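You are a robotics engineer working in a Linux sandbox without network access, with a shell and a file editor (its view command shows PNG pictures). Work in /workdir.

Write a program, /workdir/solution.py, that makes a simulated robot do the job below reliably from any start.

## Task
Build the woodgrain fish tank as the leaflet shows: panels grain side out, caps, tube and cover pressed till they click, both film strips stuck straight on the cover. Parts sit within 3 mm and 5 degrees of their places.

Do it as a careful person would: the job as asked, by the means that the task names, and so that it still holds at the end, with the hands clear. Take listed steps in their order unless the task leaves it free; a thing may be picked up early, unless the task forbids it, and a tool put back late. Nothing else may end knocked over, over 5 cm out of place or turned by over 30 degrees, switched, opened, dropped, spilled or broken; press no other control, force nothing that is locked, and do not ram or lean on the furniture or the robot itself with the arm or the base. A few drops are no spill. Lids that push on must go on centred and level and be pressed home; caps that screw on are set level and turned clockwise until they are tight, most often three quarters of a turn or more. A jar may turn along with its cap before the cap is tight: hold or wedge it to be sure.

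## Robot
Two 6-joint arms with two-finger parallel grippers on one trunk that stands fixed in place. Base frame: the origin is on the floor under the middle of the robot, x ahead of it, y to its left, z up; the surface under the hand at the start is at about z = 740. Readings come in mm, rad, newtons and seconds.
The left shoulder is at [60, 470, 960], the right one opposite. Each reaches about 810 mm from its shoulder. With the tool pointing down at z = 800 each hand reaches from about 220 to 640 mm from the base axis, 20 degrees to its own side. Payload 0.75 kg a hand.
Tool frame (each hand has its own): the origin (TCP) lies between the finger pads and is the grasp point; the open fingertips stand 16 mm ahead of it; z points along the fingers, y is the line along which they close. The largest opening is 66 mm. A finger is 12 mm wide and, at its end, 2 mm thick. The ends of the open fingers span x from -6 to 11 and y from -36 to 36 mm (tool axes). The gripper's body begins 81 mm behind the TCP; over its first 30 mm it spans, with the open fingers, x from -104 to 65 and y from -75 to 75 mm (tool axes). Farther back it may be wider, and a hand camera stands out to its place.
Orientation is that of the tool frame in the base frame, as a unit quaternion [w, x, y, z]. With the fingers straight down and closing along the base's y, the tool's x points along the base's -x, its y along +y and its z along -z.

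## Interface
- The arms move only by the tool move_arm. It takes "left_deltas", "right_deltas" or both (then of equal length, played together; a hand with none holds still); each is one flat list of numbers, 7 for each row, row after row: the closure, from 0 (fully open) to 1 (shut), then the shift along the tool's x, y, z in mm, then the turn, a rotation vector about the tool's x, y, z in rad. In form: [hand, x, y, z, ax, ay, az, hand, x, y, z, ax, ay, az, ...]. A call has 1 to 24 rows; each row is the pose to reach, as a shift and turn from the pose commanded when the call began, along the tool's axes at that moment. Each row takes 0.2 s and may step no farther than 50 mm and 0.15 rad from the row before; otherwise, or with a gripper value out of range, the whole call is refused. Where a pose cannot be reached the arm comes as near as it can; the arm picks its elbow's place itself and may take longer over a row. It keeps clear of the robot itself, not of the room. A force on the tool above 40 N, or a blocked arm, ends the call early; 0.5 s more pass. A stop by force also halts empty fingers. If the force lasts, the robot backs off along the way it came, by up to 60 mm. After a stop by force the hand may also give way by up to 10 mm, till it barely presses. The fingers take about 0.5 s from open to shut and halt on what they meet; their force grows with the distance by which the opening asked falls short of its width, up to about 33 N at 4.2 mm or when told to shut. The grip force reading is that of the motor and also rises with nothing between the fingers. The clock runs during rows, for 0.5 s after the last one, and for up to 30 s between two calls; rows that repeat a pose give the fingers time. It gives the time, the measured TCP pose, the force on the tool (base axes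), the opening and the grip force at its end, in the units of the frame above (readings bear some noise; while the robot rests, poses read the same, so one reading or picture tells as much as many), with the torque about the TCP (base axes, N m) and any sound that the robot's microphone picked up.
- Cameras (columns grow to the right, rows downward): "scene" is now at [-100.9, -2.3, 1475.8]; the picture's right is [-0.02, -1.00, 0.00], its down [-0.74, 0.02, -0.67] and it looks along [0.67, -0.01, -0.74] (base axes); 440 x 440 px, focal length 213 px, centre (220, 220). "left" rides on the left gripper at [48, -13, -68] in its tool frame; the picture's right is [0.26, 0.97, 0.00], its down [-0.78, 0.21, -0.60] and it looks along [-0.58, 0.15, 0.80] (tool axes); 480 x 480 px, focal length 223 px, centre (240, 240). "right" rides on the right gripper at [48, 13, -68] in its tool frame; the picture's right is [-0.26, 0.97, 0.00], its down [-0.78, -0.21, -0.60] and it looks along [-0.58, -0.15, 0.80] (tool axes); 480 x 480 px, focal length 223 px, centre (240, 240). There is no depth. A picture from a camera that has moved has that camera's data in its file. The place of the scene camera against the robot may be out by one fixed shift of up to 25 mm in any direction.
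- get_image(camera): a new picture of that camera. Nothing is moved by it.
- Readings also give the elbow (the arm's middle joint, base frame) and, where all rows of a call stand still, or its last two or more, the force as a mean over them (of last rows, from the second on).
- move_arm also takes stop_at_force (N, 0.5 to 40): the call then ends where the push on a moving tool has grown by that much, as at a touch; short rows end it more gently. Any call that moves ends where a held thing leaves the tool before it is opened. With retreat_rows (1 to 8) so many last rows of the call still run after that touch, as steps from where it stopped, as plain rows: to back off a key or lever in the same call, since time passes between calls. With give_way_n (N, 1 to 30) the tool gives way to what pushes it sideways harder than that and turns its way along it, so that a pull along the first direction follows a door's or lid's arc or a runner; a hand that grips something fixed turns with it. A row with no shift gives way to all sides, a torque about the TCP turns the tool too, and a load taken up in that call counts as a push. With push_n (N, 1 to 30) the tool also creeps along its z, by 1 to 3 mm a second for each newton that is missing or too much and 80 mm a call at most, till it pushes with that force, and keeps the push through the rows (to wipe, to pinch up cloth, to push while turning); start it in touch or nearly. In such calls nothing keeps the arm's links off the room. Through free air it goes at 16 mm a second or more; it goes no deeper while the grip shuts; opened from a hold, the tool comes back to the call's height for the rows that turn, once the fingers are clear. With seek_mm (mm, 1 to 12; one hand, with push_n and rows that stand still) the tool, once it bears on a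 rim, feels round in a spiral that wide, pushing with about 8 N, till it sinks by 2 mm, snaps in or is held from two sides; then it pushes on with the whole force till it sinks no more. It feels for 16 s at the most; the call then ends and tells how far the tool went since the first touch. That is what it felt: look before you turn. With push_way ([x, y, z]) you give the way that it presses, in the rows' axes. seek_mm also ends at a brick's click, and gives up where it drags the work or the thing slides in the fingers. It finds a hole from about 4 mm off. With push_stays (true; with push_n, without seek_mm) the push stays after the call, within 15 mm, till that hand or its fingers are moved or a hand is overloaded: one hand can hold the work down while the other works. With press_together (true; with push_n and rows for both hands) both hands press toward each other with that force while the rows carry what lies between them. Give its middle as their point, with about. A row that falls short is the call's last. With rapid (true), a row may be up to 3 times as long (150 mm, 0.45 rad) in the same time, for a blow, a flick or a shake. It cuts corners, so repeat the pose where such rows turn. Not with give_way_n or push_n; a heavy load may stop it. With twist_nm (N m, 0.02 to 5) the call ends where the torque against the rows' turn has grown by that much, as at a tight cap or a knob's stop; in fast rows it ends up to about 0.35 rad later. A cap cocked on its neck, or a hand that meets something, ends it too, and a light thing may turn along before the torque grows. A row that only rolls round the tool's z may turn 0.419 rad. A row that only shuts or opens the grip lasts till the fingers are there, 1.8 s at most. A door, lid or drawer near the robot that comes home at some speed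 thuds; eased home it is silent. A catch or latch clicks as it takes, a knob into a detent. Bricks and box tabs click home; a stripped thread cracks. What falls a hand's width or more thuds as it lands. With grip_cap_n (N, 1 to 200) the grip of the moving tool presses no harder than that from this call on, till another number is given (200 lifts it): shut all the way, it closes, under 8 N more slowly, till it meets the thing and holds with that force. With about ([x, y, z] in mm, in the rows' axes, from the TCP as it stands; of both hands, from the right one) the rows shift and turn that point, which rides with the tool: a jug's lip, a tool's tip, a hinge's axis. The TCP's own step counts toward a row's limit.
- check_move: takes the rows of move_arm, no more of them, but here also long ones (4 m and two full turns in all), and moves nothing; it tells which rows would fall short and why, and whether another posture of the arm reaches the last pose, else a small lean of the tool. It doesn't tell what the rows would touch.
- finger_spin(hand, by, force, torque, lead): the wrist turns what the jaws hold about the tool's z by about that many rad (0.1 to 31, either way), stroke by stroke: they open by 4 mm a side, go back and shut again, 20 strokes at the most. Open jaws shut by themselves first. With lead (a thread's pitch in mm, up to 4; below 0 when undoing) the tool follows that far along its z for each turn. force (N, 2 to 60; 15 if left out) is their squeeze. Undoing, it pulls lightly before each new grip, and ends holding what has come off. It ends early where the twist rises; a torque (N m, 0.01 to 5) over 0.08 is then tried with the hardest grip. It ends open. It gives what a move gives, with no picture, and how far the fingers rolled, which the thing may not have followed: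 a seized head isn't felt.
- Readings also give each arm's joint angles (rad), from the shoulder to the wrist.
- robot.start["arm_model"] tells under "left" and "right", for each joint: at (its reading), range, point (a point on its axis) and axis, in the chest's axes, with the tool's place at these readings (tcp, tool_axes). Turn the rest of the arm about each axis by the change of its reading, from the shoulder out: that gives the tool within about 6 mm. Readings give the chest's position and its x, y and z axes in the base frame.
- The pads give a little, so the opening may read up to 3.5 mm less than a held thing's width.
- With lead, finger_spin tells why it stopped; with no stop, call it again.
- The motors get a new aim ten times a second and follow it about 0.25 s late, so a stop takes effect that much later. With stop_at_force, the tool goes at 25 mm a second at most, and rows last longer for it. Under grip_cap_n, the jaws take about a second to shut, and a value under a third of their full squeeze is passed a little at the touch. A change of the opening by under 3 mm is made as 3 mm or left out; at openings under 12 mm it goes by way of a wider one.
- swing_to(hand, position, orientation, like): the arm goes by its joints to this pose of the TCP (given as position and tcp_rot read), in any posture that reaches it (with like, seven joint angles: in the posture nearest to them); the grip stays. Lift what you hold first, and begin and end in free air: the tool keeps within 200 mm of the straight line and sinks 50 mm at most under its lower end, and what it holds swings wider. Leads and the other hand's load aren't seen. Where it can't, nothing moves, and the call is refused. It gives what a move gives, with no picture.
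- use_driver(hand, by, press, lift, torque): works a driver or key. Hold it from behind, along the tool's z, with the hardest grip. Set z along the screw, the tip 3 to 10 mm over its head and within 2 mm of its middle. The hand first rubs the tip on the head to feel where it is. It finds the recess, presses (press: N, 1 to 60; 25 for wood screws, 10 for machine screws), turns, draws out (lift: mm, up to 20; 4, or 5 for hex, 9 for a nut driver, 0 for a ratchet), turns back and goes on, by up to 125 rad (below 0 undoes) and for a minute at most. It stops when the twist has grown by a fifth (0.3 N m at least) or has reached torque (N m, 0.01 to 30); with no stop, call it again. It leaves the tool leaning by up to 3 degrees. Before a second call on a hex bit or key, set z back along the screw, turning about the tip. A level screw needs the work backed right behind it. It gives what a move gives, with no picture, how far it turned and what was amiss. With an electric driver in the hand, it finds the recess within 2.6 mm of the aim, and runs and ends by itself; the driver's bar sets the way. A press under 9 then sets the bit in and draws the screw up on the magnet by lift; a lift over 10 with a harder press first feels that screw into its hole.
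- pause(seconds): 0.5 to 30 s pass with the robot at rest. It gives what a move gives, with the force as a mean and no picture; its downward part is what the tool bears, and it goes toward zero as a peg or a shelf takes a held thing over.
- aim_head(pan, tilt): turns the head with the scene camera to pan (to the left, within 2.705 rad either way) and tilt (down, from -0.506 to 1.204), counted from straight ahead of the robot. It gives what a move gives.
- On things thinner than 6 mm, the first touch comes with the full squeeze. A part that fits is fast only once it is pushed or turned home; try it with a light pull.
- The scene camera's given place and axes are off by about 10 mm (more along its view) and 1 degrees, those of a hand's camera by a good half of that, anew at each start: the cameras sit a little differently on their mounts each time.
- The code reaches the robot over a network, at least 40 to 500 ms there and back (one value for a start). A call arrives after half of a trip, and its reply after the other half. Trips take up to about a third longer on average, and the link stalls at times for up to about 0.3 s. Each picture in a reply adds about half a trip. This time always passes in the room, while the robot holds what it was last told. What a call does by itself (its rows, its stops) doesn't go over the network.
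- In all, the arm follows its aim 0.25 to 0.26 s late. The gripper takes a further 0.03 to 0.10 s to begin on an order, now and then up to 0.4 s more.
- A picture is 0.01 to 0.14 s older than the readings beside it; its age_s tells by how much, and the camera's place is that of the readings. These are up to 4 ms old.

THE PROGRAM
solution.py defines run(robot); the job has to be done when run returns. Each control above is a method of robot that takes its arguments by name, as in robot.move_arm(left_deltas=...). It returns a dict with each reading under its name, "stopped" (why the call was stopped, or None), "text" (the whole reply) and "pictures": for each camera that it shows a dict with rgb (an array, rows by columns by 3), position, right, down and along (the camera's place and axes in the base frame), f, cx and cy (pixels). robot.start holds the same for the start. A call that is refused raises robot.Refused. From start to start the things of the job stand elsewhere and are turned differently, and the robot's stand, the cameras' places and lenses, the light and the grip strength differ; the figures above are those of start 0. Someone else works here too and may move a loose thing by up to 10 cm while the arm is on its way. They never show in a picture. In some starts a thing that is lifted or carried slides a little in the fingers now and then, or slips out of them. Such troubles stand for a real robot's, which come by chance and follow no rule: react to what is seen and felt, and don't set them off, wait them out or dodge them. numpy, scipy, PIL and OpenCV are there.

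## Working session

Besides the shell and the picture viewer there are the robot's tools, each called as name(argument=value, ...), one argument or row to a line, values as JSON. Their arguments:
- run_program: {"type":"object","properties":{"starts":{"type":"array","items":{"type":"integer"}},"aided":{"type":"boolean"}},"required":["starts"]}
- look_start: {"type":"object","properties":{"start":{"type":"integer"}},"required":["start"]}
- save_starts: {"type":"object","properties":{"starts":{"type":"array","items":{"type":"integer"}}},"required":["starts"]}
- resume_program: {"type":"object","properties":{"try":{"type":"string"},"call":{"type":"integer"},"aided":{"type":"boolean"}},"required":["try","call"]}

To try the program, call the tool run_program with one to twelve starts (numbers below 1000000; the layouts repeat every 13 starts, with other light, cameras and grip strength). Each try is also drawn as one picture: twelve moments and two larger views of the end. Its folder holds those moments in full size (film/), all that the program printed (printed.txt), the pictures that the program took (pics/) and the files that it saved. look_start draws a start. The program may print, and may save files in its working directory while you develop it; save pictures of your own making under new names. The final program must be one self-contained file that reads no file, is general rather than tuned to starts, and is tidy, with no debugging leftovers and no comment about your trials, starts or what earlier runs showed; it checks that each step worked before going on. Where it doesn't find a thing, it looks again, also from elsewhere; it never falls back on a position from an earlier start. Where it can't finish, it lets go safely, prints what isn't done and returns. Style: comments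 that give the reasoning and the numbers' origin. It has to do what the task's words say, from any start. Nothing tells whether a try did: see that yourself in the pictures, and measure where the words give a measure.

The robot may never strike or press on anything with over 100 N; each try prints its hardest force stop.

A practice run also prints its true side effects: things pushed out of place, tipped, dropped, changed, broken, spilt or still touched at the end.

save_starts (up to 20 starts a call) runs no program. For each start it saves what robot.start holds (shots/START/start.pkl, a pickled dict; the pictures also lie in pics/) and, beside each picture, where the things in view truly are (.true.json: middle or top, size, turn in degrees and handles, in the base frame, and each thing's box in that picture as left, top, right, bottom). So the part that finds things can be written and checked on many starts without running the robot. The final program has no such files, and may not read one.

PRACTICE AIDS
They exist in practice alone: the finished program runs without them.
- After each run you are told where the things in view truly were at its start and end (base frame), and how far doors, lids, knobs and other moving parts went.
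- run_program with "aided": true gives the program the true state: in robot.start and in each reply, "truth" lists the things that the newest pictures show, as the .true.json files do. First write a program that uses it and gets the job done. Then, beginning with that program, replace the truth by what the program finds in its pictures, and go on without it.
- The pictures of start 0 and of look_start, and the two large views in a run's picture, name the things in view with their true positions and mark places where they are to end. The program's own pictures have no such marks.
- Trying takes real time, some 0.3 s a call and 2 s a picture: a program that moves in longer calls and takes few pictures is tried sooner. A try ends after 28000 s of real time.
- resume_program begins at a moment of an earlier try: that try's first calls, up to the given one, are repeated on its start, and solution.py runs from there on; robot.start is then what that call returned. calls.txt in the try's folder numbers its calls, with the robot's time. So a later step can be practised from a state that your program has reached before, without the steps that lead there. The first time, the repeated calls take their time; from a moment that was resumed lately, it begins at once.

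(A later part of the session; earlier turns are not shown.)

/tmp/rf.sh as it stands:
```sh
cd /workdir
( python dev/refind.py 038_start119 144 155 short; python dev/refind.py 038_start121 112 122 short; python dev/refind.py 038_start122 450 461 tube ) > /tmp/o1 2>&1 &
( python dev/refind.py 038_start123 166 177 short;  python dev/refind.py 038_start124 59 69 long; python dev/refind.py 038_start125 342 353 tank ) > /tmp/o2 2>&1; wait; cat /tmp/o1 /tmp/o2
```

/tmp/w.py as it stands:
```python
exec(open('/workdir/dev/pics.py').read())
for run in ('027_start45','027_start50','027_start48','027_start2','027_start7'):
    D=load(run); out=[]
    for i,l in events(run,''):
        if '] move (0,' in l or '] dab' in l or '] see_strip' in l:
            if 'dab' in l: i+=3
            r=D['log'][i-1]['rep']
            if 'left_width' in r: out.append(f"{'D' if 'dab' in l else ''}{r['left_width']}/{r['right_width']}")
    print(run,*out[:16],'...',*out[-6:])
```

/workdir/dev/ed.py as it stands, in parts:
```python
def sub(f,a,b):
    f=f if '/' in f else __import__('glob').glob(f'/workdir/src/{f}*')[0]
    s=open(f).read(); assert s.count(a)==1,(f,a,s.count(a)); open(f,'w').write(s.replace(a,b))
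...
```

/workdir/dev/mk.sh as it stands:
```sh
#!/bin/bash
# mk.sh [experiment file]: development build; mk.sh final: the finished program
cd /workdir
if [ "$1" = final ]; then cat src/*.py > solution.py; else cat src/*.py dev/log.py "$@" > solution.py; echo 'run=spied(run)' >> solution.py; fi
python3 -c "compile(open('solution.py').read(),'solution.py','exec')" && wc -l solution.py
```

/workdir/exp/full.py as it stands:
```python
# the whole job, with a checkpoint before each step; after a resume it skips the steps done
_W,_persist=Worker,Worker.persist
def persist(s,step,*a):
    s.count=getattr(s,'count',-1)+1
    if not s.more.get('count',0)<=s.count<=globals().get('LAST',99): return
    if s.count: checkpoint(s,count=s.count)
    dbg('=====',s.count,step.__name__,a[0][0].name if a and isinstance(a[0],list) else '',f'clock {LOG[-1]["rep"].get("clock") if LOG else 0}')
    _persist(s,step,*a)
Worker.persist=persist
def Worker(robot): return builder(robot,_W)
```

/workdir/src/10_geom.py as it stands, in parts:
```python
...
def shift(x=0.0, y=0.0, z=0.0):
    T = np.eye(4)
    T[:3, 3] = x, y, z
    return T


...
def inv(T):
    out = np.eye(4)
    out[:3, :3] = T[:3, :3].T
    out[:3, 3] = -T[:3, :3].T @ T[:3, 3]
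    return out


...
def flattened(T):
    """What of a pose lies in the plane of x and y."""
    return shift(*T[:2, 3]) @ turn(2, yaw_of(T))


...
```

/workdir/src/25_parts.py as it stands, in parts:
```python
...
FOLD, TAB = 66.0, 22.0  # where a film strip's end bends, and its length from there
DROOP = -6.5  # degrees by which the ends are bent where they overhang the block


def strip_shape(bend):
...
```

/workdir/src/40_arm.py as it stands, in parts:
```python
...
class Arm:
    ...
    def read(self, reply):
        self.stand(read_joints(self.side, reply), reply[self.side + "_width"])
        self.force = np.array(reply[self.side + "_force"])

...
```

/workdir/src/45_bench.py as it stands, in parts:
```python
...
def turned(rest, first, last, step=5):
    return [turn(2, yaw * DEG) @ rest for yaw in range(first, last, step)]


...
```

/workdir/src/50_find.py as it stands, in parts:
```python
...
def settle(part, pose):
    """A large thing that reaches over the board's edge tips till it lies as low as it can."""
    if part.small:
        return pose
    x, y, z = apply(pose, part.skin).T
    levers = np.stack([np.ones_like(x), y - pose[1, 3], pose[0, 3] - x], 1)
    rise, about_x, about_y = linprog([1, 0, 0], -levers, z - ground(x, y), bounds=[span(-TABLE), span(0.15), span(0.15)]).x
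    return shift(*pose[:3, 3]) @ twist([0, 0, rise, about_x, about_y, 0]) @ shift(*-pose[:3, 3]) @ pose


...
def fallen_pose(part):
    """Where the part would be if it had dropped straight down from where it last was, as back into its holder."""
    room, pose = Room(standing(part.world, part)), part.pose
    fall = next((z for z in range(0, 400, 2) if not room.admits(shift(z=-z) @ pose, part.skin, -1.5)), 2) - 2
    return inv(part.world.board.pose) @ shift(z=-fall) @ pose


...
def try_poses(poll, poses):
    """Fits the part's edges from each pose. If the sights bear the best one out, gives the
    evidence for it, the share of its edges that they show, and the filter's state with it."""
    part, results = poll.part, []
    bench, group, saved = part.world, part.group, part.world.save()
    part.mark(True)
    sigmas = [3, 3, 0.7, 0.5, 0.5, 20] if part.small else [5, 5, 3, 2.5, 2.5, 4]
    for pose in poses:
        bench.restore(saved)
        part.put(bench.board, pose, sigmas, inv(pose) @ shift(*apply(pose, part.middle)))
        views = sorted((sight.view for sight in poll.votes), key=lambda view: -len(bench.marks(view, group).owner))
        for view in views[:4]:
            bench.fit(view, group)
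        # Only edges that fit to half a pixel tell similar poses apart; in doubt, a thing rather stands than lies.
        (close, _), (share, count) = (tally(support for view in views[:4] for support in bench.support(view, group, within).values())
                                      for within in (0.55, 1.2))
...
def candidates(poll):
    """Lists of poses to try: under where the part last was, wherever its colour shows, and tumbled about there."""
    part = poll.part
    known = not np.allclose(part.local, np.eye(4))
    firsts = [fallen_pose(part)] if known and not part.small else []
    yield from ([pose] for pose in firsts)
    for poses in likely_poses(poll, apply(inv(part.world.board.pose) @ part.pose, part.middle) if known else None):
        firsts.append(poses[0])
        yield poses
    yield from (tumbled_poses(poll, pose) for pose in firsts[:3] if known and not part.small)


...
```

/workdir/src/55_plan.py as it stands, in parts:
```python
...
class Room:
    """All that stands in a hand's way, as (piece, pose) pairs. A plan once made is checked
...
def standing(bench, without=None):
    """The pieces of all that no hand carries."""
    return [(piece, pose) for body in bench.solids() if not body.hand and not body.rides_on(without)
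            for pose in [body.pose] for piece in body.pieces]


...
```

```bash
cd /workdir; cat src/45_bench.py; cat src/75_film.py; cat src/80_job.py
```

```text
# ----------------------------------------------------------------------------
# The kit: how each part can lie and be gripped, and where it belongs.
# ----------------------------------------------------------------------------

# The tool's pose on the part, the width gripped, the opening to come with, and a penalty. Where there is
# little to hold on to, the hand sinks by some mm more before it shuts, till the fingertips are on the board.
Grasp = collections.namedtuple("Grasp", "pose width opening penalty sink", defaults=[0])

TILTS = np.arange(-60, 61, 7.5) * DEG
# The corners of a fingertip, and the middle of the pad behind it.
TIP_CORNERS, TIP = np.array([[-0.4, 0, 13.5], [9.9, 0, 13.5]]), np.array([4.6, 0, 8])
PALMS = skin(palm_shape("left") + palm_shape("right"), 8)


def pinches(point, closing, width, play, penalty=0.0, down=-EZ, sink=0):
    """Grasps at every tilt about the closing line and with the hand either way round.
    The pads lie over the point, and the fingertips reach just as far down as it."""
    grasps = []
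    for sign, tilt in itertools.product((1, -1), TILTS):
        pose = np.eye(4)
        pose[:3, :3] = np.column_stack([np.cross(sign * closing, down), sign * closing, down])
        pose = pose @ turn(1, tilt)
        reach = ((TIP_CORNERS - TIP) @ pose[:3, :3].T @ down).max()
        pose[:3, 3] = point - reach * down - pose[:3, :3] @ TIP
        grasps.append(Grasp(pose, width, min(width + 2 * play, OPEN), penalty + 0.6 * tilt ** 2, sink))
    return grasps


def turned(rest, first, last, step=5):
    return [turn(2, yaw * DEG) @ rest for yaw in range(first, last, step)]


ANY_WAY, EITHER_END = turned(np.eye(4), 0, 360), turned(np.eye(4), -90, 90)


class Part(Node):
    """A loose thing. `rests` are the poses in which it can lie on a flat top; lifted by `rise`,
    it is clear of its holder or seat, and an empty hand is clear of it. `presses` are the ways
    to bear on its top. One that doesn't stand would fall over or roll if it were set down."""

    def __init__(self, world, name, pieces, rests, grasps=(), presses=(), rise=45.0, stands=True):
        super().__init__(world, name, world.board, pieces=pieces)
        self.rests, self.presses, self.rise, self.stands = rests, presses, rise, stands
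        # A hand that leans far over would touch the part with its palm or its camera.
        body = Room([(piece, np.eye(4)) for piece in pieces])
        self.grasps = [grasp for grasp in grasps if body.admits(grasp.pose, PALMS, 5)]
        corners = np.vstack([piece.points for piece in pieces])
        self.middle, self.radius = (corners.min(0) + corners.max(0)) / 2, np.linalg.norm(np.ptp(corners, axis=0)) / 2
        self.small, self.skin = self.radius < 50, skin(pieces, max(self.radius / 25, 3))
        self.found = self.sought = self.inspected = False
        self.balked = 0  # how often it wouldn't go home since it was last gripped

    @property
    def group(self):
        """The part and all that is built on it."""
        return [part for part in self.world.parts if part.rides_on(self)]

    @property
    def doubled(self):
        """Whether it has been fitted onto another panel, cap or strip, so that its middle lies within that one."""
        likes = [other for other in self.world.parts if other.found and other is not self and other.name[-3:] == self.name[-3:]]
        return any((np.abs(apply(inv(other.pose) @ self.pose, self.middle) - other.middle) < np.ptp(other.skin, axis=0) / 2 + 1.5).all()
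                   for other in likes)

    def mark(self, found):
        for part in self.group:
            part.found, part.sought = found, False

    def tire_of(self, used):
        """Makes a grasp and its likes dearer, so that a second try doesn't fail as the first did."""
        self.grasps, self.presses = (
            [g._replace(penalty=g.penalty + (np.abs((g.pose - used.pose) * [60, 60, 60, 1]).max() < 10)) for g in grasps]
            for grasps in (self.grasps, self.presses))

    def unsettle(self, mm):
        """It may have slid by about so much: between the pads, or on what it stands on."""
        if self.hand:
            self.doubt(mm * np.array([1, 0.1, 1, 0.2, 2, 0.2]), inv(self.local) @ shift(*TIP))
        else:
            self.doubt(mm * np.array([1, 1, 0.1, 0.05, 0.05, 0.5]), inv(self.pose) @ shift(*self.pose[:3, 3]))


def make_panel(world, length):
    # By its faces anywhere along the top; one that lies flat, across its edges.
    places = np.arange(-90, 91, 15.0)
    places = places[np.abs(places) < length / 2 - 10]
    grasps = [g for y in places for g in pinches([0, y, 21], EX, 4, 6, (y / 60) ** 2)]
    grasps += [g for y in places for s in (-1, 1) for g in pinches([-s, y, 20], EZ, 40, 5, 3, s * EX, sink=4.5)]
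    rests = [rest for s in (-1, 1) for rest in turned(shift(z=2) @ turn(1, s * np.pi / 2) @ shift(z=-20), -90, 90)]
    name = "long panel" if length > 150 else "short panel"
    return Part(world, name, panel_shape(length), rests, grasps, rise=62, stands=False)


def make_cap(world):
    ways = [turn(2, a)[:3, 0] for a in np.arange(0, 180, 15) * DEG]
    grasps = [g for closing in ways for g in pinches([0, 0, 3.5], closing, 15, 5)]
    # Where room is short, it is taken higher up and with less play.
    grasps += [g for closing in ways for g in pinches([0, 0, 6.5], closing, 15, 3, 1.5)]
    # One that lies on its side, with its x down, is taken by its sides, so near its top that the
    # fingertips don't stick out under it once it is upright; or else from end to end.
    for down, closing in (turn(2, roll * DEG)[:3, :2].T for roll in (0, -20, 20)):
        grasps += pinches((5.5 - 8 * abs(down[1])) * down + 10.5 * EZ, closing, 15, 3, 0.5 + abs(down[1]), down)
    grasps += pinches([5, 0, 9.6], EZ, 19, 5, 2, EX)
    rests = [np.eye(4), *turned(shift(-9, 0, 7.6) @ turn(1, np.pi / 2), 0, 360, 45)]
    # Fingertips 6 mm apart straddle the dome's top; wider apart, they would cock the cap. Their ends have to be level.
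    presses = [Grasp(shift(z=12) @ pose @ shift(*-6.6 * EZ - TIP_CORNERS.mean(0)), 0, 6, (lean / 20) ** 2)
               for lean in range(-24, 25, 8) for pose in turned(turn(0, np.pi + lean * DEG), 0, 360, 20)]
    return Part(world, "cap", cap_shape(), rests, grasps, presses)


def make_tube(world):
    # Its seat is at the end of the arms' reach, so the hand may also lean round it toward the robot.
    grasps = [g for lean in (0, 15) for closing, _, up in [turn(1, -lean * DEG)[:3, :3].T] for y in range(-30, 31, 15)
              for g in pinches(y * EY - (5.5 - lean / 15) * up, closing, 15, 6, (y / 30) ** 2 + lean / 40, -up)]
    return Part(world, "tube", tube_shape(), turned(shift(z=8), -90, 90), grasps, pinches([0, 0, 6.5], EX, 0, 4.5), stands=False)


SIGHTS = 14  # the filter keeps track of where so many past pictures were taken from


class Bench(World):
    """The green board and all that stands on or round it."""

    def __init__(self):
        super().__init__()
        self.board = Node(self, "board", pieces=board_shape())
        self.viewpoints = itertools.cycle([Node(self, "viewpoint") for _ in range(SIGHTS)])
        self.complete_sights = []  # those of the first search that found all parts
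        self.platform = Fixture(self, "platform", pieces=platform_shape())
        self.table = Fixture(self, "table", self.board, pieces=table_shape())
        self.rack = Fixture(self, "rack", self.board, shift(-68, 280), rack_shape())
        self.block = Fixture(self, "block", self.board, shift(-107.5, 0), block_shape())
        self.rest = Fixture(self, "rest", self.board, shift(-110, -300), rest_shape())

        self.plinth = Part(self, "plinth", plinth_shape(), EITHER_END, [
            g for x, y in POSTS for closing in (EX, EY)
            for g in pinches([x, y, 26] - 3 * np.sign([x, y, 0]) * closing, closing, 18, 8)])
        self.panels = [make_panel(self, length) for length in (121, 121, 201, 201)]
        self.caps = [make_cap(self) for _ in POSTS]
        self.tank = Part(self, "tank", tank_shape(), EITHER_END,
                         [g for x in span(58.5) for g in pinches([x, 0, 94], EX, 3, 9)], rise=75)
        self.hood = Part(self, "hood", hood_shape(), ANY_WAY,
                         pinches([HANDLE, 0, 12], EX, 12, 7) + pinches([HANDLE, 0, 12], EY, 44, 8, 1.0))
        self.tube = make_tube(self)
        self.cover = Part(self, "cover", cover_shape(), ANY_WAY,
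                          [g for y in range(-45, 46, 15) for g in pinches([0, y, 1.5], EX, 56, 5, (y / 30) ** 2, sink=3)],
                          [g for pose in turned(np.eye(4), 0, 180, 45) for g in pinches([4, 0, 30], pose[:3, 0], 0, 4.5)])
        self.strips = [Part(self, "film strip", strip_shape(DROOP), turned(shift(z=24.5), -90, 90)) for _ in range(2)]
        self.leaflet = Part(self, "leaflet", leaflet_shape(), turned(np.eye(4), -40, 41))
        # Of things of one colour the larger comes first, as the smaller would fit into its outline.
        self.parts = [self.leaflet, self.plinth, self.hood, self.cover, self.tank,
                      *self.panels[::-1], *self.strips, self.tube, *self.caps]

        # What lies in a holder is first expected there; the panels lean 5 degrees in their slots.
        homes = [(panel, self.rack, shift(x, 0, 8) @ turn(1, -5 * DEG), [1, 2, 0.3, 0.1, 2, 0.3])
                 for panel, x in zip(self.panels, RACK_SLOTS)]
        homes += [(strip, self.block, shift(x, 0, 24.5), [1, 1, 0.5, 0.1, 0.1, 0.5])
                  for strip, x in zip(self.strips, span(27.5))]
        homes += [(self.tube, self.rest, shift(z=19), [1, 0.7, 0.5, 0.1, 0, 0.3])]
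        for part, holder, local, sigmas in homes:
            part.put(holder, local, sigmas)
            part.found = True

    def bodies(self):
        return [self.board] + [part for part in self.parts if part.found]

    def floor(self, x, y):
        """The height of the broad top or post, if any, on which a small thing would come to lie."""
        height, plinth_tops = ground(x, y), [(self.plinth, which) for which in (0, 1, 7, 13, 19)]
        for body, which in ((self.rack, 0), (self.block, 0), *plinth_tops, (self.hood, 1)):
            if body.found:
                slab, frame = body.pieces[which], inv(self.board.pose) @ body.pose
                low, high = slab.points.min(0), slab.points.max(0)
                places = apply(inv(frame), np.stack([x, y, height], -1))
                over = ((places > low) & (places < high))[..., :2].all(-1)
                height = np.where(over, height + high[2] - places[..., 2], height)
        return height


def ground(x, y):
    """The height of the board, or of the table beside it."""
    return np.where((np.abs(x) < BOARD[0]) & (np.abs(y) < BOARD[1]), 0.0, TABLE)


# ----------------------------------------------------------------------------
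# The film strips. They are limp, so each hand pinches one overhanging end by
# its faces and the two carry a strip between them.
# ----------------------------------------------------------------------------

BEND = 34.0  # degrees: the flattest that a hand can point with its palm clear of the board
BITE = 9.0  # how much of an end the pads take

# The strips' places on the cover: the middles of its flat top and of its slope.
FILM_PLACES = {"top": shift(11, 0, 30.5), "slope": shift(-17, 0, 19) @ turn(1, -np.pi / 4) @ shift(z=0.5)}

# Stages of a hand: its opening, and how far its lower finger is outward and upward of where it holds the end.
ABOVE, BESIDE, UNDER = (22, 22, 30), (22, 22, -17), (22, -0.5, -20)
# Fingers shut on the flat strip would drive it lengthwise, so the lower one first raises the end to their
# slant. So would a hand that moved while the other was still open; the last 6 mm are shut with the TCP at rest.
SHUTTING, SHUT = ((22, 0, -2), (14, 0, -1), (6, 1.7, -1.5)), (0, 0, 1)
# The hands come together as they rise, so that the strip peels off from both ends instead of being stretched.
PEELING = ((0, -4, 12), (0, -9, 24), (0, -12, 40), (0, -6, 55))
# Carried, it sags by 12 mm. Much higher over the cover, the left wrist would come to its limit.
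CARRYING, AWAY = (0, -2, 28), (6, 25, 17)


def end_pose(side, slant, way_round, opening, out, up):
    """The tool's pose against the strip. It may come at a slant, and with its camera on either side."""
    end = turn(2, np.pi * (side == "right")) @ shift(0, FOLD + out, up) @ turn(0, BEND * DEG)
    return (end @ shift(0, TAB - BITE / 2, opening / 2) @ turn(2, slant * DEG) @ turn(0, np.pi / 2)
            @ turn(2, way_round * DEG) @ shift(*BITE / 2 * EZ - TIP_CORNERS.mean(0)))


class Ends:
    """Both hands at the ends of one strip."""

    def __init__(self, rig, strip, place):
        self.rig, cover, room = rig, strip.world.cover, Room(standing(strip.world, strip))
        over = cover.pose @ FILM_PLACES["top"]
        self.route = [strip.pose, shift(z=over[2, 3] - strip.pose[2, 3]) @ strip.pose, over]
        stages = [(strip.pose, stage) for stage in (ABOVE, BESIDE, UNDER, SHUTTING[0])]
        stages += [(frame, CARRYING) for frame in self.route]
        stages += [(cover.pose @ place, stage) for stage in (CARRYING, (AWAY[0], 0, 0), AWAY)]

        def cost(arm, way):
            angles = [arm.solve(frame @ end_pose(arm.side, *way, *stage)) for frame, stage in stages]
            strain = arm.strain(np.array(angles)).max()
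            # Between the plinth, the board and the rack, the hands may have to do with less room than elsewhere.
            for room.care in (1, 0.6, 0.25) if np.isfinite(strain) else ():
                if all(room.admits_arm(arm, q, stage[0]) for q, (_, stage) in zip(angles, stages)):
                    return strain / 2 + abs(way[0]) / 20 + way[1] / 360 + 5 * (1 - room.care) ** 2
            return np.inf

        self.offset = np.eye(4)  # how far from the planned spots the fingers shut
        self.strip, self.holding, self.laid, self.trim = strip, set(), False, np.zeros(6)
        best = {arm: min((cost(arm, way), way) for way in itertools.product(range(-30, 31, 10), (0, 180))) for arm in rig.arms}
        self.effort, self.ways = max(best.values())[0], {arm: way for arm, (_, way) in best.items()}
        require(np.isfinite(self.effort), "no room for a hand at the film strip's end")

    def pose(self, arm, stage):
        return end_pose(arm.side, *self.ways[arm], *stage)

    def move(self, frames, stages, speed, free=True):
        """Takes the hands, in step, through these stages at these poses of the strip."""
        paths = {}
        for arm in self.rig.arms:
            arm.opening = stages[-1][0]
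            paths[arm] = arm.line(*(frame @ self.pose(arm, stage) for frame in frames for stage in stages), steps=8)
            require(np.isfinite(arm.strain(np.array(paths[arm]))).all(), "out of reach")
        require(self.rig.follow(paths, speed, free), "stopped on the way")

    def settle(self, frame, stage):
        """Moves to a stage in free air, and again while the readings show a hand to be over 2 mm off."""
        for _ in range(3):
            self.move([frame], [stage], 40)
            if all(np.linalg.norm(apply(arm.tool.pose, TIP) - apply(frame @ self.pose(arm, stage), TIP)) < 2 for arm in self.rig.arms):
                break

    def halves(self):
        """Where the strip would be by each hand, if that holds it as planned."""
        return [arm.tool.pose @ inv(self.pose(arm, (0, 0, 0))) for arm in self.rig.arms]

    def between(self):
        """The pose of the strip when it is taut between the hands."""
        halves = self.halves()
        left, right = apply(halves[0], FOLD * EY), apply(halves[1], -FOLD * EY)
        along = unit(left - right)
        across = unit(np.cross(along, sum(halves)[:3, 2]))
        pose = shift(*(left + right) / 2)
        pose[:3, :3] = np.column_stack([across, along, np.cross(across, along)])
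        return pose

    def lower(self, frame, heights):
        """Brings the strip down taut, as slack would stick as a hump. Each hand aims 1.8 mm farther out
        than it is, for a pull of about 2 N. That also bends the arms aside, which each step trims out."""
        for height in heights:
            left, right = self.halves()
            out = (left - right)[:3, 3] @ frame[:3, 1] / 2 + 1.8
            require(out < 4.5, "the film strip has slipped out")  # held at both ends, it stops the hands sooner
            self.move([frame @ twist(self.trim)], [(0, out, height)], 20, free=False)
            if height > 0:
                self.trim -= 0.6 * untwist(inv(frame @ shift(z=height)) @ self.between())


def touches(strip, half, arm, room):
    """Poses in which the shut fingertips touch the strip's left (1) or right (-1) half, every 22 mm."""
    spots = apply(strip.pose, np.outer(np.arange(0.5, 4) * TAB * half, EY) + 0.5 * EZ)

    def poses_with(attitude):
        corners = apply(attitude, np.vstack([TIP_CORNERS + side * EY for side in (-2, 2)]))
        depths = -corners @ strip.pose[:3, 2]
        return np.array([shift(*spot - corners[depths > depths.max() - 1].mean(0)) @ attitude for spot in spots])

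    def strain(poses):
        return arm.strain(arm.solve(shift(z=25) @ poses)).max()

    # Straight down, the hands don't reach so high; they lean toward their shoulders.
    axis = unit(np.cross(EZ, shoulder(arm.side) - spots[0]))
    attitudes = [twist([0, 0, 0, *lean * DEG * axis]) @ pose for lean in (25, 40, 50) for pose in turned(turn(1, np.pi), 0, 360, 45)]
    for poses in sorted(map(poses_with, attitudes), key=strain):
        if all(room.admits_arm(arm, q, 0) for z in (25, 3) for q in arm.solve(shift(z=z) @ poses)):
            return poses
    raise Trouble("no way to press the film strip down")


class Finisher(Builder):
    ends = None  # the hands' hold on the strip in work

    def efforts_ahead(self):
        yield from super().efforts_ahead()
        yield from (Ends(self.rig, strip, place).effort for strip, place in zip(self.bench.strips, FILM_PLACES.values()))

    def peel(self, strip, ends):
        arms = self.rig.arms
        self.rig.grip({arm: ABOVE[0] for arm in arms})
        for arm in arms:
            self.travel(arm, arm.solve(strip.pose @ ends.pose(arm, ABOVE)))
        for stage in (BESIDE, UNDER):
            for arm in arms:
                self.look(arm.camera)
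            require(strip.found, "the film strip has been moved")
            ends.settle(strip.pose, stage)
        strip.found, ends.holding = False, set(arms)
        for stage in SHUTTING[:-1]:
            ends.move([strip.pose], [stage], 25)
        ends.settle(strip.pose, SHUTTING[-1])
        self.rig.grip({arm: 0.0 for arm in arms})
        ends.offset = flattened(inv(strip.pose) @ ends.between())
        for stage in PEELING:
            ends.move([strip.pose], [stage], 25, free=False)
        for other in self.bench.strips:
            other.doubt([0 if other.seated else 3] * 2 + [0] * 4)
        # A tug tells whether both hands have it, while it can still be put back.
        ends.move([strip.pose], [(0, -1, 55)], 25, free=False)
        ends.lower(strip.pose, [55] * 4)
        ends.move([strip.pose], PEELING[-1:], 25, free=False)
        ends.trim[:] = 0

    def see_strip(self, strip, pose, bend, sigmas):
        """Fits the strip from about that pose in both hands' cameras. Gives the share of its edges that they show."""
        cover = self.bench.cover
        strip.pieces, strip.found, strip.seated = strip_shape(bend), True, True
        strip.put(cover, inv(cover.pose) @ pose, sigmas)
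        return tally(self.look(arm.camera).supports[strip] for arm in self.rig.arms)[0]

    def lay(self, strip, ends, place):
        """Till it is pressed, a strip comes off again; so one that lies askew is laid anew."""
        bench, rig, aim = self.bench, self.rig, place @ ends.offset
        cover, steepness, stack = bench.cover, place[2, 0], (bench.plinth, bench.tank, bench.hood)
        for part in stack:
            part.unsettle(1)  # each press on the cover may have shifted them within their play
        ends.move(ends.route[1:], [CARRYING], 90)
        for last in (False, False, False, True):
            ends.move([cover.pose @ aim], [CARRYING], 50)
            ends.lower(cover.pose @ aim, (14, 10))
            self.see_strip(strip, ends.between(), BEND, [3, 0, 2, 0.5, 3, 1.5])
            # It keeps about a quarter of its sag to the side, and on the slope its lower edge lands first.
            sag = np.clip((inv(place) @ strip.local)[0, 3], -4, 4)
            ends.lower(cover.pose @ aim @ shift(1.1 * steepness - 0.25 * sag), (7, 4.5, 2.5, -1))
            # Only against the black cover does it show well: the table has its colour.
            share = self.see_strip(strip, cover.pose @ place, BEND, [3, 0, 0.3, 0.1, 0.3, 1.5])
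            miss = flattened(inv(place) @ strip.local)
            if last or (share > 0.4 and abs(miss[0, 3]) < min(1.9, 3.2 - FOLD * abs(yaw_of(miss)))):
                break
            ends.move([cover.pose @ aim], PEELING[:2], 20, free=False)
            strip.found = False
            for part in stack:
                part.unsettle(2)  # the glue drags them along
            for arm in rig.arms:
                self.look(arm.camera)
            if share > 0.4:
                aim = aim @ twist(-untwist(miss) / 2)  # about half of a miss is chance
        rig.command({arm: [arm.pushing(arm.tool.pose, np.zeros(3))] * 2 for arm in rig.arms})
        strip.pieces, ends.laid = strip_shape(0), True

    def release(self, ends, arm):
        """Opens a little and draws the lower finger out from under the strip's end."""
        self.rig.grip({arm: AWAY[0]})
        away = arm.tool.pose @ inv(ends.pose(arm, (0, 0, 0))) @ ends.pose(arm, AWAY)
        self.rig.follow({arm: arm.line(away)}, 20, free=False)
        ends.holding.remove(arm)

    def take_back(self, ends):
        """Carries the strip back to where it lay. How it lies there, a search has to tell."""
        strip, board, home = ends.strip, self.bench.board, ends.route[0]
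        strip.pieces, strip.found, strip.seated = strip_shape(DROOP), False, False
        strip.put(board, inv(board.pose) @ home, np.zeros(6))
        reached = np.argmin([np.linalg.norm((frame @ shift(z=CARRYING[2]) - ends.between())[:3, 3]) for frame in ends.route])
        with contextlib.suppress(Trouble):
            ends.move(ends.route[reached::-1], [CARRYING], 60, free=False)
            ends.move([home], [*PEELING[1::-1], SHUT], 25, free=False)

    def recover(self):
        """Hands that are left pinching a strip first let go of it, or they would tear it away."""
        ends = self.ends
        if ends and ends.holding:
            if not ends.laid:
                self.take_back(ends)
            for arm in list(ends.holding):
                self.release(ends, arm)
        super().recover()

    def dab(self, strip, half, arm):
        """Presses one half of the strip down with the shut fingertips, from the middle outward.

        On the slope the push leans only half as far as the face does, so that the tank doesn't tip."""
        way, poses = -unit(strip.pose[:3, 2] + EZ), touches(strip, half, arm, self.room(arm))
        self.rig.grip({arm: 0.0})
        self.travel(arm, arm.solve(shift(z=25) @ poses[0]))
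        for last, pose in zip([poses[0], *poses], poses):
            self.rig.follow({arm: arm.line(shift(*-7 * way) @ last, shift(*-7 * way) @ pose, pose)}, 35, free=False)
            self.rig.command({arm: [arm.pushing(pose, force * way) for force in (3, 6, 6, 6)]})
        self.withdraw(arm, [-25 * way])

    def lay_film(self, place):
        """Takes the next step toward a strip laid at that place on the cover. Tells whether it is."""
        bench = self.bench
        self.take_stock(bench.plinth, *bench.strips)
        for arm in self.rig.arms:
            self.make_way_for(arm)
        strip = next((strip for strip in bench.strips if strip.found and not strip.seated), None)
        require(strip and bench.cover.found, "a part isn't in sight")
        try:
            self.ends = Ends(self.rig, strip, place)
        except Trouble:
            self.shift_plinth(self.best_station(lambda: [Ends(self.rig, strip, place).effort]))
            return False
        self.peel(strip, self.ends)
        self.lay(strip, self.ends, place)
        return True

    def press_film(self, place):
        """The glue clings to a finger that is drawn out, and would drag the strip along. So one hand
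        holds on while the other lets go and presses its half down."""
        ends, strip, arms = self.ends, self.ends.strip, self.rig.arms
        for arm, half in zip(arms, SIDE.values()):
            if arm in ends.holding:
                self.release(ends, arm)
            if not ends.holding:  # with both hands free, the nearer one presses
                arm = self.rig.left if apply(strip.pose, 2 * TAB * half * EY)[1] > 0 else self.rig.right
                self.make_way_for(arm)
            self.dab(strip, half, arm)
        self.rig.grip({arm: OPEN for arm in arms})
        self.bench.plinth.unsettle(1)
        share = self.see_strip(strip, self.bench.cover.pose @ place, 0, [2, 2, 0.2, 0.1, 0.3, 1])
        require(share > 0.4, "the film strip doesn't lie flat")
        return True
# ----------------------------------------------------------------------------
# The job
# ----------------------------------------------------------------------------

class Worker(Finisher):
    def prepare(self):
        """Puts the plinth where the hands can do all that is left. If there is no such place, each step finds its own."""
        self.take_stock(*self.bench.parts)
        require(self.bench.plinth.found, "the plinth isn't in sight")
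        station = self.best_station(self.efforts_ahead)
        if station is not None:
            self.shift_plinth(station)
        return True

    def retire(self, arm):
        """Sets down what the hand still holds, and takes it out of the way."""
        if arm.held:
            self.put_aside(arm)
        self.stand_aside(arm)
        return True


def run(robot):
    worker = Worker(robot)
    todo = [("finding the kit", worker.get_bearings), ("the plinth", worker.prepare)]
    for name, parts, seat in steps(worker.bench):
        if worker.bench.tank in parts:  # once that is in, only the round caps are left to drag the plinth by
            todo.append(("making room for the film", worker.prepare))
        todo.append((name, worker.advance, parts, seat))
    todo += [(f"{doing} the film strip on the {name}", step, place) for name, place in FILM_PLACES.items()
             for doing, step in (("laying", worker.lay_film), ("pressing", worker.press_film))]
    try:
        while todo:
            worker.persist(*todo[0][1:])
            del todo[0]
        print("The fish tank is built.")
    except Trouble as trouble:
        print(f"Gave up: {trouble}. Not done: {', '.join(name for name, *_ in todo)}.")
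    for arm in worker.rig.arms:
        try:
            worker.persist(worker.retire, arm)
        except Trouble as trouble:
            print(f"The {arm.side} hand isn't put away: {trouble}.")
```

```bash
cd /workdir; cat src/65_handle.py; cat dev/ed.py; cat dev/first.py
```

```text
# ----------------------------------------------------------------------------
# Taking, passing and setting down
# ----------------------------------------------------------------------------

class Handler(Scout):
    def reach(self, arm, pose, speed=70.0, within=1.5, tries=3):
        """A straight move through free air, repeated while the readings show it to be off."""
        for _ in range(tries):
            require(self.rig.follow({arm: arm.line(pose)}, speed), "stopped on the way")
            if np.linalg.norm(untwist(inv(pose) @ arm.tool.pose) * [1, 1, 1, 80, 80, 80]) < within:
                break

    def clasp(self, arm, part, grasp):
        """Shuts the fingers. They centre the part and turn its faces to theirs."""
        self.rig.grip({arm: 0.0})
        if not arm.feels(grasp):
            self.rig.grip({arm: grasp.opening})
            return False
        off = untwist(shift(*-TIP) @ inv(arm.tool.pose) @ part.pose @ grasp.pose @ shift(*TIP))
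        local = shift(*TIP) @ twist(off * [1, 0, 1, 0, 1, 0]) @ shift(*-TIP) @ inv(grasp.pose)
        part.put(arm.tool, local, [1.5, 0.5, 1.5, 1, 2, 1], inv(local) @ shift(*TIP))
        arm.held, arm.grasp, part.balked = part, grasp, 0
        return True

    def approach(self, part, arm, grasp):
        """Brings the open hand over the part, looks closely, and goes down round it."""
        def way():
            require(part.found, f"the {part.name} has been moved")
            if part.hand:
                return [-part.rise * (part.pose @ grasp.pose)[:3, 2]]
            shifts = way_out(arm, part, part.pose, grasp, Room(standing(self.bench, part), 0.3))
            require(shifts, f"no room round the {part.name}")
            return shifts

        if not part.hand:
            self.make_way_for(arm)
        part.tire_of(grasp)
        for _ in range(2):
            hover = shift(*way()[-1]) @ part.pose @ grasp.pose
            self.travel_to_look(arm, arm.solve(hover), grasp.opening)
            share, _ = self.look(arm.camera).supports[part]
            if part.small and grasp.width and share < 0.8 and not part.inspected:
                self.inspect(part, arm)
                raise Trouble(f"the {part.name} needed a closer look")
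            shifts = way()
            if np.linalg.norm(hover[:3, 3] - shifts[-1] - (part.pose @ grasp.pose)[:3, 3]) < 6:
                break
        self.rig.grip({arm: grasp.opening})
        for step in shifts[-2::-1]:
            self.reach(arm, shift(*step) @ part.pose @ grasp.pose)
        self.reach(arm, part.pose @ grasp.pose)
        return shifts

    def withdraw(self, arm, shifts):
        start = arm.tool.pose
        for step in shifts:
            # Fingers that come off a dome which had spread them stop as if they had dropped it.
            if not self.rig.follow({arm: arm.line(shift(*step) @ start)}, 70):
                require(not arm.held, "stopped on the way")
                self.reach(arm, shift(*step) @ start, tries=1)

    def pick(self, part, arm, grasp):
        shifts = self.approach(part, arm, grasp)
        if grasp.sink:
            self.rig.follow({arm: arm.line(shift(z=-grasp.sink) @ part.pose @ grasp.pose)}, 15, free=False)
        gripped, part.inspected = self.clasp(arm, part, grasp), False
        for other in self.bench.panels:
            if part in self.bench.panels and other.parent is self.bench.rack:
                other.doubt([2.5, 0.5, 0, 0, 1.5, 0.5])  # shutting on one panel, the fingers may shove the whole rack
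        self.withdraw(arm, shifts)
        require(gripped, f"missed the {part.name}")
        self.look(arm.camera)

    def let_go(self, arm, parent, local, sigmas):
        """Opens the hand, which leaves the part at about that pose on the parent, and takes it away upward."""
        part, arm.held = arm.held, None
        self.rig.grip({arm: arm.grasp.opening})
        part.put(parent, local, sigmas, inv(local) @ shift(*local[:3, 3]))
        self.withdraw(arm, [45 * EZ])

    def set_down(self, arm, goal, rest=None):
        """Lets the part go at the goal, from where it settles into its pose of rest."""
        part, board = arm.held, self.bench.board
        self.make_way_for(arm)
        self.travel(arm, arm.solve(shift(z=part.rise) @ goal @ inv(part.local)))
        self.look(arm.camera)
        self.reach(arm, shift(z=6) @ goal @ inv(part.local))
        self.rig.follow({arm: arm.line(shift(z=-1.5) @ goal @ inv(part.local))}, 20, free=False)
        doubt = 3 if part.stands else 7
        self.let_go(arm, board, inv(board.pose) @ (goal if rest is None else rest), [doubt, doubt, 0.5, 0.3, 0.3, 3])
        self.look(arm.camera)

    def put_aside(self, arm):
        """Sets a part down wherever there is room. One that has slid or turned in the
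        fingers is let go a little higher, or askew, if the hand would else meet the board."""
        part = arm.held
        spots = np.array([pose for spot in free_spots(part, Room(standing(self.bench))) for pose in spot])
        for share, fall in itertools.product((0, 0.5, 1), (0, 4, 8, 16)) if len(spots) else ():
            askew = twist(share * untwist(arm.grasp.pose @ part.local))
            lift = shift(z=fall + part.skin[:, 2].min() - apply(askew, part.skin)[:, 2].min())
            for leg in plan_route(part, lift @ spots @ askew, [arm]):
                return self.set_down(arm, leg.goal, inv(lift) @ leg.goal @ inv(askew))
        raise Trouble(f"no place to set down the {part.name}")

    def hand_over(self, first, second):
        giver, taker, part = first.arm, second.arm, first.arm.held
        self.make_way_for(giver)
        self.travel(giver, giver.solve(first.goal @ inv(part.local)))
        self.approach(part, taker, second.grasp)
        if self.clasp(taker, part, second.grasp):
            giver.held = None
            self.rig.grip({giver: giver.grasp.opening})
            part.unsettle(2)
        empty = giver if taker.held else taker
        self.withdraw(empty, [-part.rise * empty.tool.pose[:3, 2]])
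        require(taker.held, f"the other hand missed the {part.name}")
        self.stand_aside(giver)

    def give_up_grip(self, arm, goals):
        """Frees a hand so that its part can be taken anew. That is best done on the board, where
        all of it can be seen again. But a panel would fall over there, and goes to the other hand."""
        part, arms = arm.held, self.rig.arms
        if part in self.bench.panels:
            route = plan_pass(part, arms)
            return self.hand_over(*route) if route else self.put_aside(arm)
        route = plan_route(part, goals, arms, "on the board")
        return self.set_down(arm, route[0].goal) if route else self.put_aside(arm)

    def slide(self, part, leg):
        """Drags a thing that is too heavy to lift by a corner."""
        arm, board = leg.arm, self.bench.board
        shifts = self.approach(part, arm, leg.grasp)
        if not self.clasp(arm, part, leg.grasp):
            self.withdraw(arm, shifts)
            raise Trouble(f"missed the {part.name}")
        start, level = arm.tool.pose, board.pose @ flattened(inv(board.pose) @ part.pose)
        goal = shift(z=1) @ leg.goal @ inv(level) @ start
        # The drag bends the soft arm by about 2 mm.
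        self.rig.follow({arm: arm.line(shift(*2 * unit((goal - start)[:2, 3])) @ goal)}, 40, free=False)
        self.let_go(arm, board, flattened(inv(board.pose) @ arm.tool.pose @ inv(start) @ level), [8, 8, 0.3, 0.1, 0.1, 5])
        self.travel_to_look(arm, self.lookout(arm, 1))
        self.look(arm.camera)

    def recover(self):
        """After a trouble: notes what has slipped out, and lifts the hands into free air."""
        for arm in self.rig.arms:
            if arm.held and not arm.feels(arm.grasp):
                part, arm.held = arm.held, None
                part.hand_to(self.bench.board)
                part.mark(False)
                self.rig.grip({arm: arm.grasp.opening})
            room, lifted = Room(standing(self.bench)), shift(z=55) @ arm.tool.pose
            free = room.admits_arm(arm, arm.tool.angles, arm.width, 25) and (not arm.held or room.admits(arm.held.pose, arm.held.skin, 10))
            if not free and np.isfinite(arm.strain(arm.solve(lifted))):
                self.rig.follow({arm: arm.line(lifted)}, 50, free=False)
        for arm in self.rig.arms:
            if not arm.held:
                with contextlib.suppress(Trouble):
                    self.stand_aside(arm)

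    def watch(self, arm, part, host, goal):
        """Brings the other hand's camera to where it best sees the part go to its goal."""
        other, focus = self.rig.other(arm), apply(part.pose, part.middle) - 15 * EZ
        limbs = Room(arm.pieces(arm.tool.angles, OPEN) + arm.pieces(arm.solve(goal @ inv(part.local)), OPEN))
        # To keep clear of itself, the robot bends a hand's way aside when the other is within about 45 mm.
        for gap in (50, 25):
            clear = (q for q in viewpoints(other, self.room(other), focus, 300) if limbs.admits_arm(other, q, OPEN, gap))
            options = list(itertools.islice(clear, 30))
            if len(options) > 8:
                break
        require(options, "no place to look from")
        self.travel_to_look(other, best_viewpoint(other, options, part, host, self.lenses[other]))
        return other.camera


def sub(f,a,b):
    f=f if '/' in f else __import__('glob').glob(f'/workdir/src/{f}*')[0]
    s=open(f).read(); assert s.count(a)==1,(f,a,s.count(a)); open(f,'w').write(s.replace(a,b))
def between(f,a,b,new):
    """replaces from the start of a up to (not including) b; b=None: to the end"""
    f=f if '/' in f else __import__('glob').glob(f'/workdir/src/{f}*')[0]
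    s=open(f).read(); assert s.count(a)==1,(f,a,s.count(a)); i=s.index(a); j=len(s) if b is None else s.index(b,i+1); open(f,'w').write(s[:i]+new+s[j:])
# first.py runs..: repeats each run's first search and compares with the logged one
exec(open('/workdir/dev/refind.py').read().split("if __name__")[0])
for run in sys.argv[1:]:
    z=events(run,'find hood')[0][0]; t=time.time()
    R,sights,_=setup(run,1,z,'hood'); b=R.b; out=[]
    for p in b.parts:
        if not p.found:
            find(p,sights)
            if not p.found: out.append(p.name+' LOST')
    new={p:p.local for p in b.parts}
    R.at(min(p for p in R.pics if p>z))
    for p in b.parts[1:]:
        like=[q for q in b.parts if q.name==p.name]
        q=min(like,key=lambda q:np.linalg.norm(apply(q.local,q.middle)-apply(new[p],p.middle)))
        d=np.linalg.norm(apply(q.local,q.middle)-apply(new[p],p.middle)); a=np.degrees(np.arccos(np.clip(q.local[:3,2]@new[p][:3,2],-1,1)))
        if (d>2 or a>4) and p.name not in('long panel','short panel','tube','film strip'): out.append(f'{p.name} {d:.0f}mm {a:.0f}deg')
    print(run,out,f'{time.time()-t:.0f}s',flush=True)
```

```bash
cd /workdir; tar czf bak/20.tgz src dev exp; grep -n "def flattened" -A6 src/10_geom.py; cat > /tmp/e.py <<'EOF'
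exec(open('/workdir/dev/ed.py').read())
sub('25','DROOP = -6.5  # degrees by which the ends are bent where they overhang the block\n','DROOP = -6.5  # degrees by which the ends are bent where they overhang the block\nON_BLOCK = shift(z=24.5)\n')
sub('45','''to bear on its top. One that doesn't stand would fall over or roll if it were set down."""

    def __init__(self, world, name, pieces, rests, grasps=(), presses=(), rise=45.0, stands=True):
        super().__init__(world, name, world.board, pieces=pieces)
        self.rests, self.presses, self.rise, self.stands = rests, presses, rise, stands
''','''to bear on its top. One that doesn't stand would fall over or roll if it were set down; a limp
    one has its shape, and can be taken, only where it lies on the block."""

    def __init__(self, world, name, pieces, rests, grasps=(), presses=(), rise=45.0, stands=True, limp=False):
        super().__init__(world, name, world.board, pieces=pieces)
        self.rests, self.presses, self.rise, self.stands, self.limp = rests, presses, rise, stands, limp
''')
sub('45','turned(shift(z=24.5), -90, 90)) for _ in range(2)]','turned(ON_BLOCK, -90, 90), limp=True) for _ in range(2)]')
sub('45','(strip, self.block, shift(x, 0, 24.5), [','(strip, self.block, shift(x) @ ON_BLOCK, [')
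sub('50','''    if part.small:
        return pose
''','''    if part.small or part.limp:
        return pose
''')
sub('50','''    room, pose = Room(standing(part.world, part)), part.pose
''','''    if part.limp:
        return flattened(inv(part.world.board.pose) @ part.pose) @ ON_BLOCK
    room, pose = Room(standing(part.world, part)), part.pose
''')
sub('50','''    sigmas = [3, 3, 0.7, 0.5, 0.5, 20] if part.small else [5, 5, 3, 2.5, 2.5, 4]
''','''    sigmas = [3, 3, 0.7, 0.5, 0.5, 20] if part.small else [5, 5, 0.5, 0.2, 0.2, 4] if part.limp else [5, 5, 3, 2.5, 2.5, 4]
''')
sub('50','''for pose in firsts[:3] if known and not part.small)''','''for pose in firsts[:3] if known and not (part.small or part.limp))''')
EOF
python /tmp/e.py && dev/mk.sh exp/full.py && python dev/refind.py 044_start174 259 265 film
```

```text
77:def flattened(T):
78-    """What of a pose lies in the plane of x and y."""
79-    return shift(*T[:2, 3]) @ turn(2, yaw_of(T))
80-
81-
82-# ----------------------------------------------------------------------------
83-# Kinematics. The lengths are the distances between the joints' points in
2749 solution.py
1 (1.3, 0.86) [-80.   0.  24.] votes -0.27 - 0.00 0.67,0.86/37 0s
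5 None [-154.   66.   24.] votes -0.48 - 0.01 0.66,0.92/13 0.41,0.55/31 0.36,0.64/33 1s
5 (1.7, 0.86) [-82.  -6.  24.] votes -0.20 - 0.00 0.73,0.86/37 0.22,0.42/33 0.05,0.08/12 1s
5 None [-157.   51.   24.] votes -0.50 - 0.01 0.82,1.00/14 0.29,0.45/29 0.03,0.00/16 0s
4 (1.2, 0.87) [-82.  15.  24.] votes -0.30 - 0.00 0.65,0.87/39 0.39,0.54/37 0.27,0.39/36 0s
174 True [-80.  -2.  24.] x [1. 0. 0.] y [-0.  1.  0.] true [] 2s
```

```bash
cd /workdir; bash /tmp/rf.sh 2>&1 | grep -E "^[0-9]{3} (True|False)"; ls runs | tail -20
```

```text
119 True [-24. 235.  17.] x [ 0. -0.  1.] y [ 0.7  0.7 -0. ] true [([-25, 233, 20], 90)] 3s
121 True [ 13. 302.  13.] x [0.5 0.  0.9] y [-0.  1. -0.] true [([13, 302, 11], 119)] 8s
122 True [  49. -257.    8.] x [1.  0.1 0.1] y [-0.1  1.   0. ] true [([48, -256, 8], 61)] 1s
123 True [-48. 237.  20.] x [ 0. -0. -1.] y [-0.6 -0.8  0. ] true [([-48, 236, 20], 90)] 17s
124 True [-34. 187.  23.] x [0.4 0.1 0.9] y [-0.3  0.9  0.1] true [([-35, 186, 20], 101)] 19s
125 True [ 35. 166.  94.] x [-0.9 -0.5  0. ] y [ 0.5 -0.8  0.4] true [([35, 166, 95], 23)] 14s
043_start160
043_start161
043_start162
043_start163
043_start164
043_start165
043_start166
044_start167
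044_start168
044_start169
044_start170
044_start171
044_start172
044_start173
044_start174
044_start175
044_start176
044_start177
044_start178
045_start174
```

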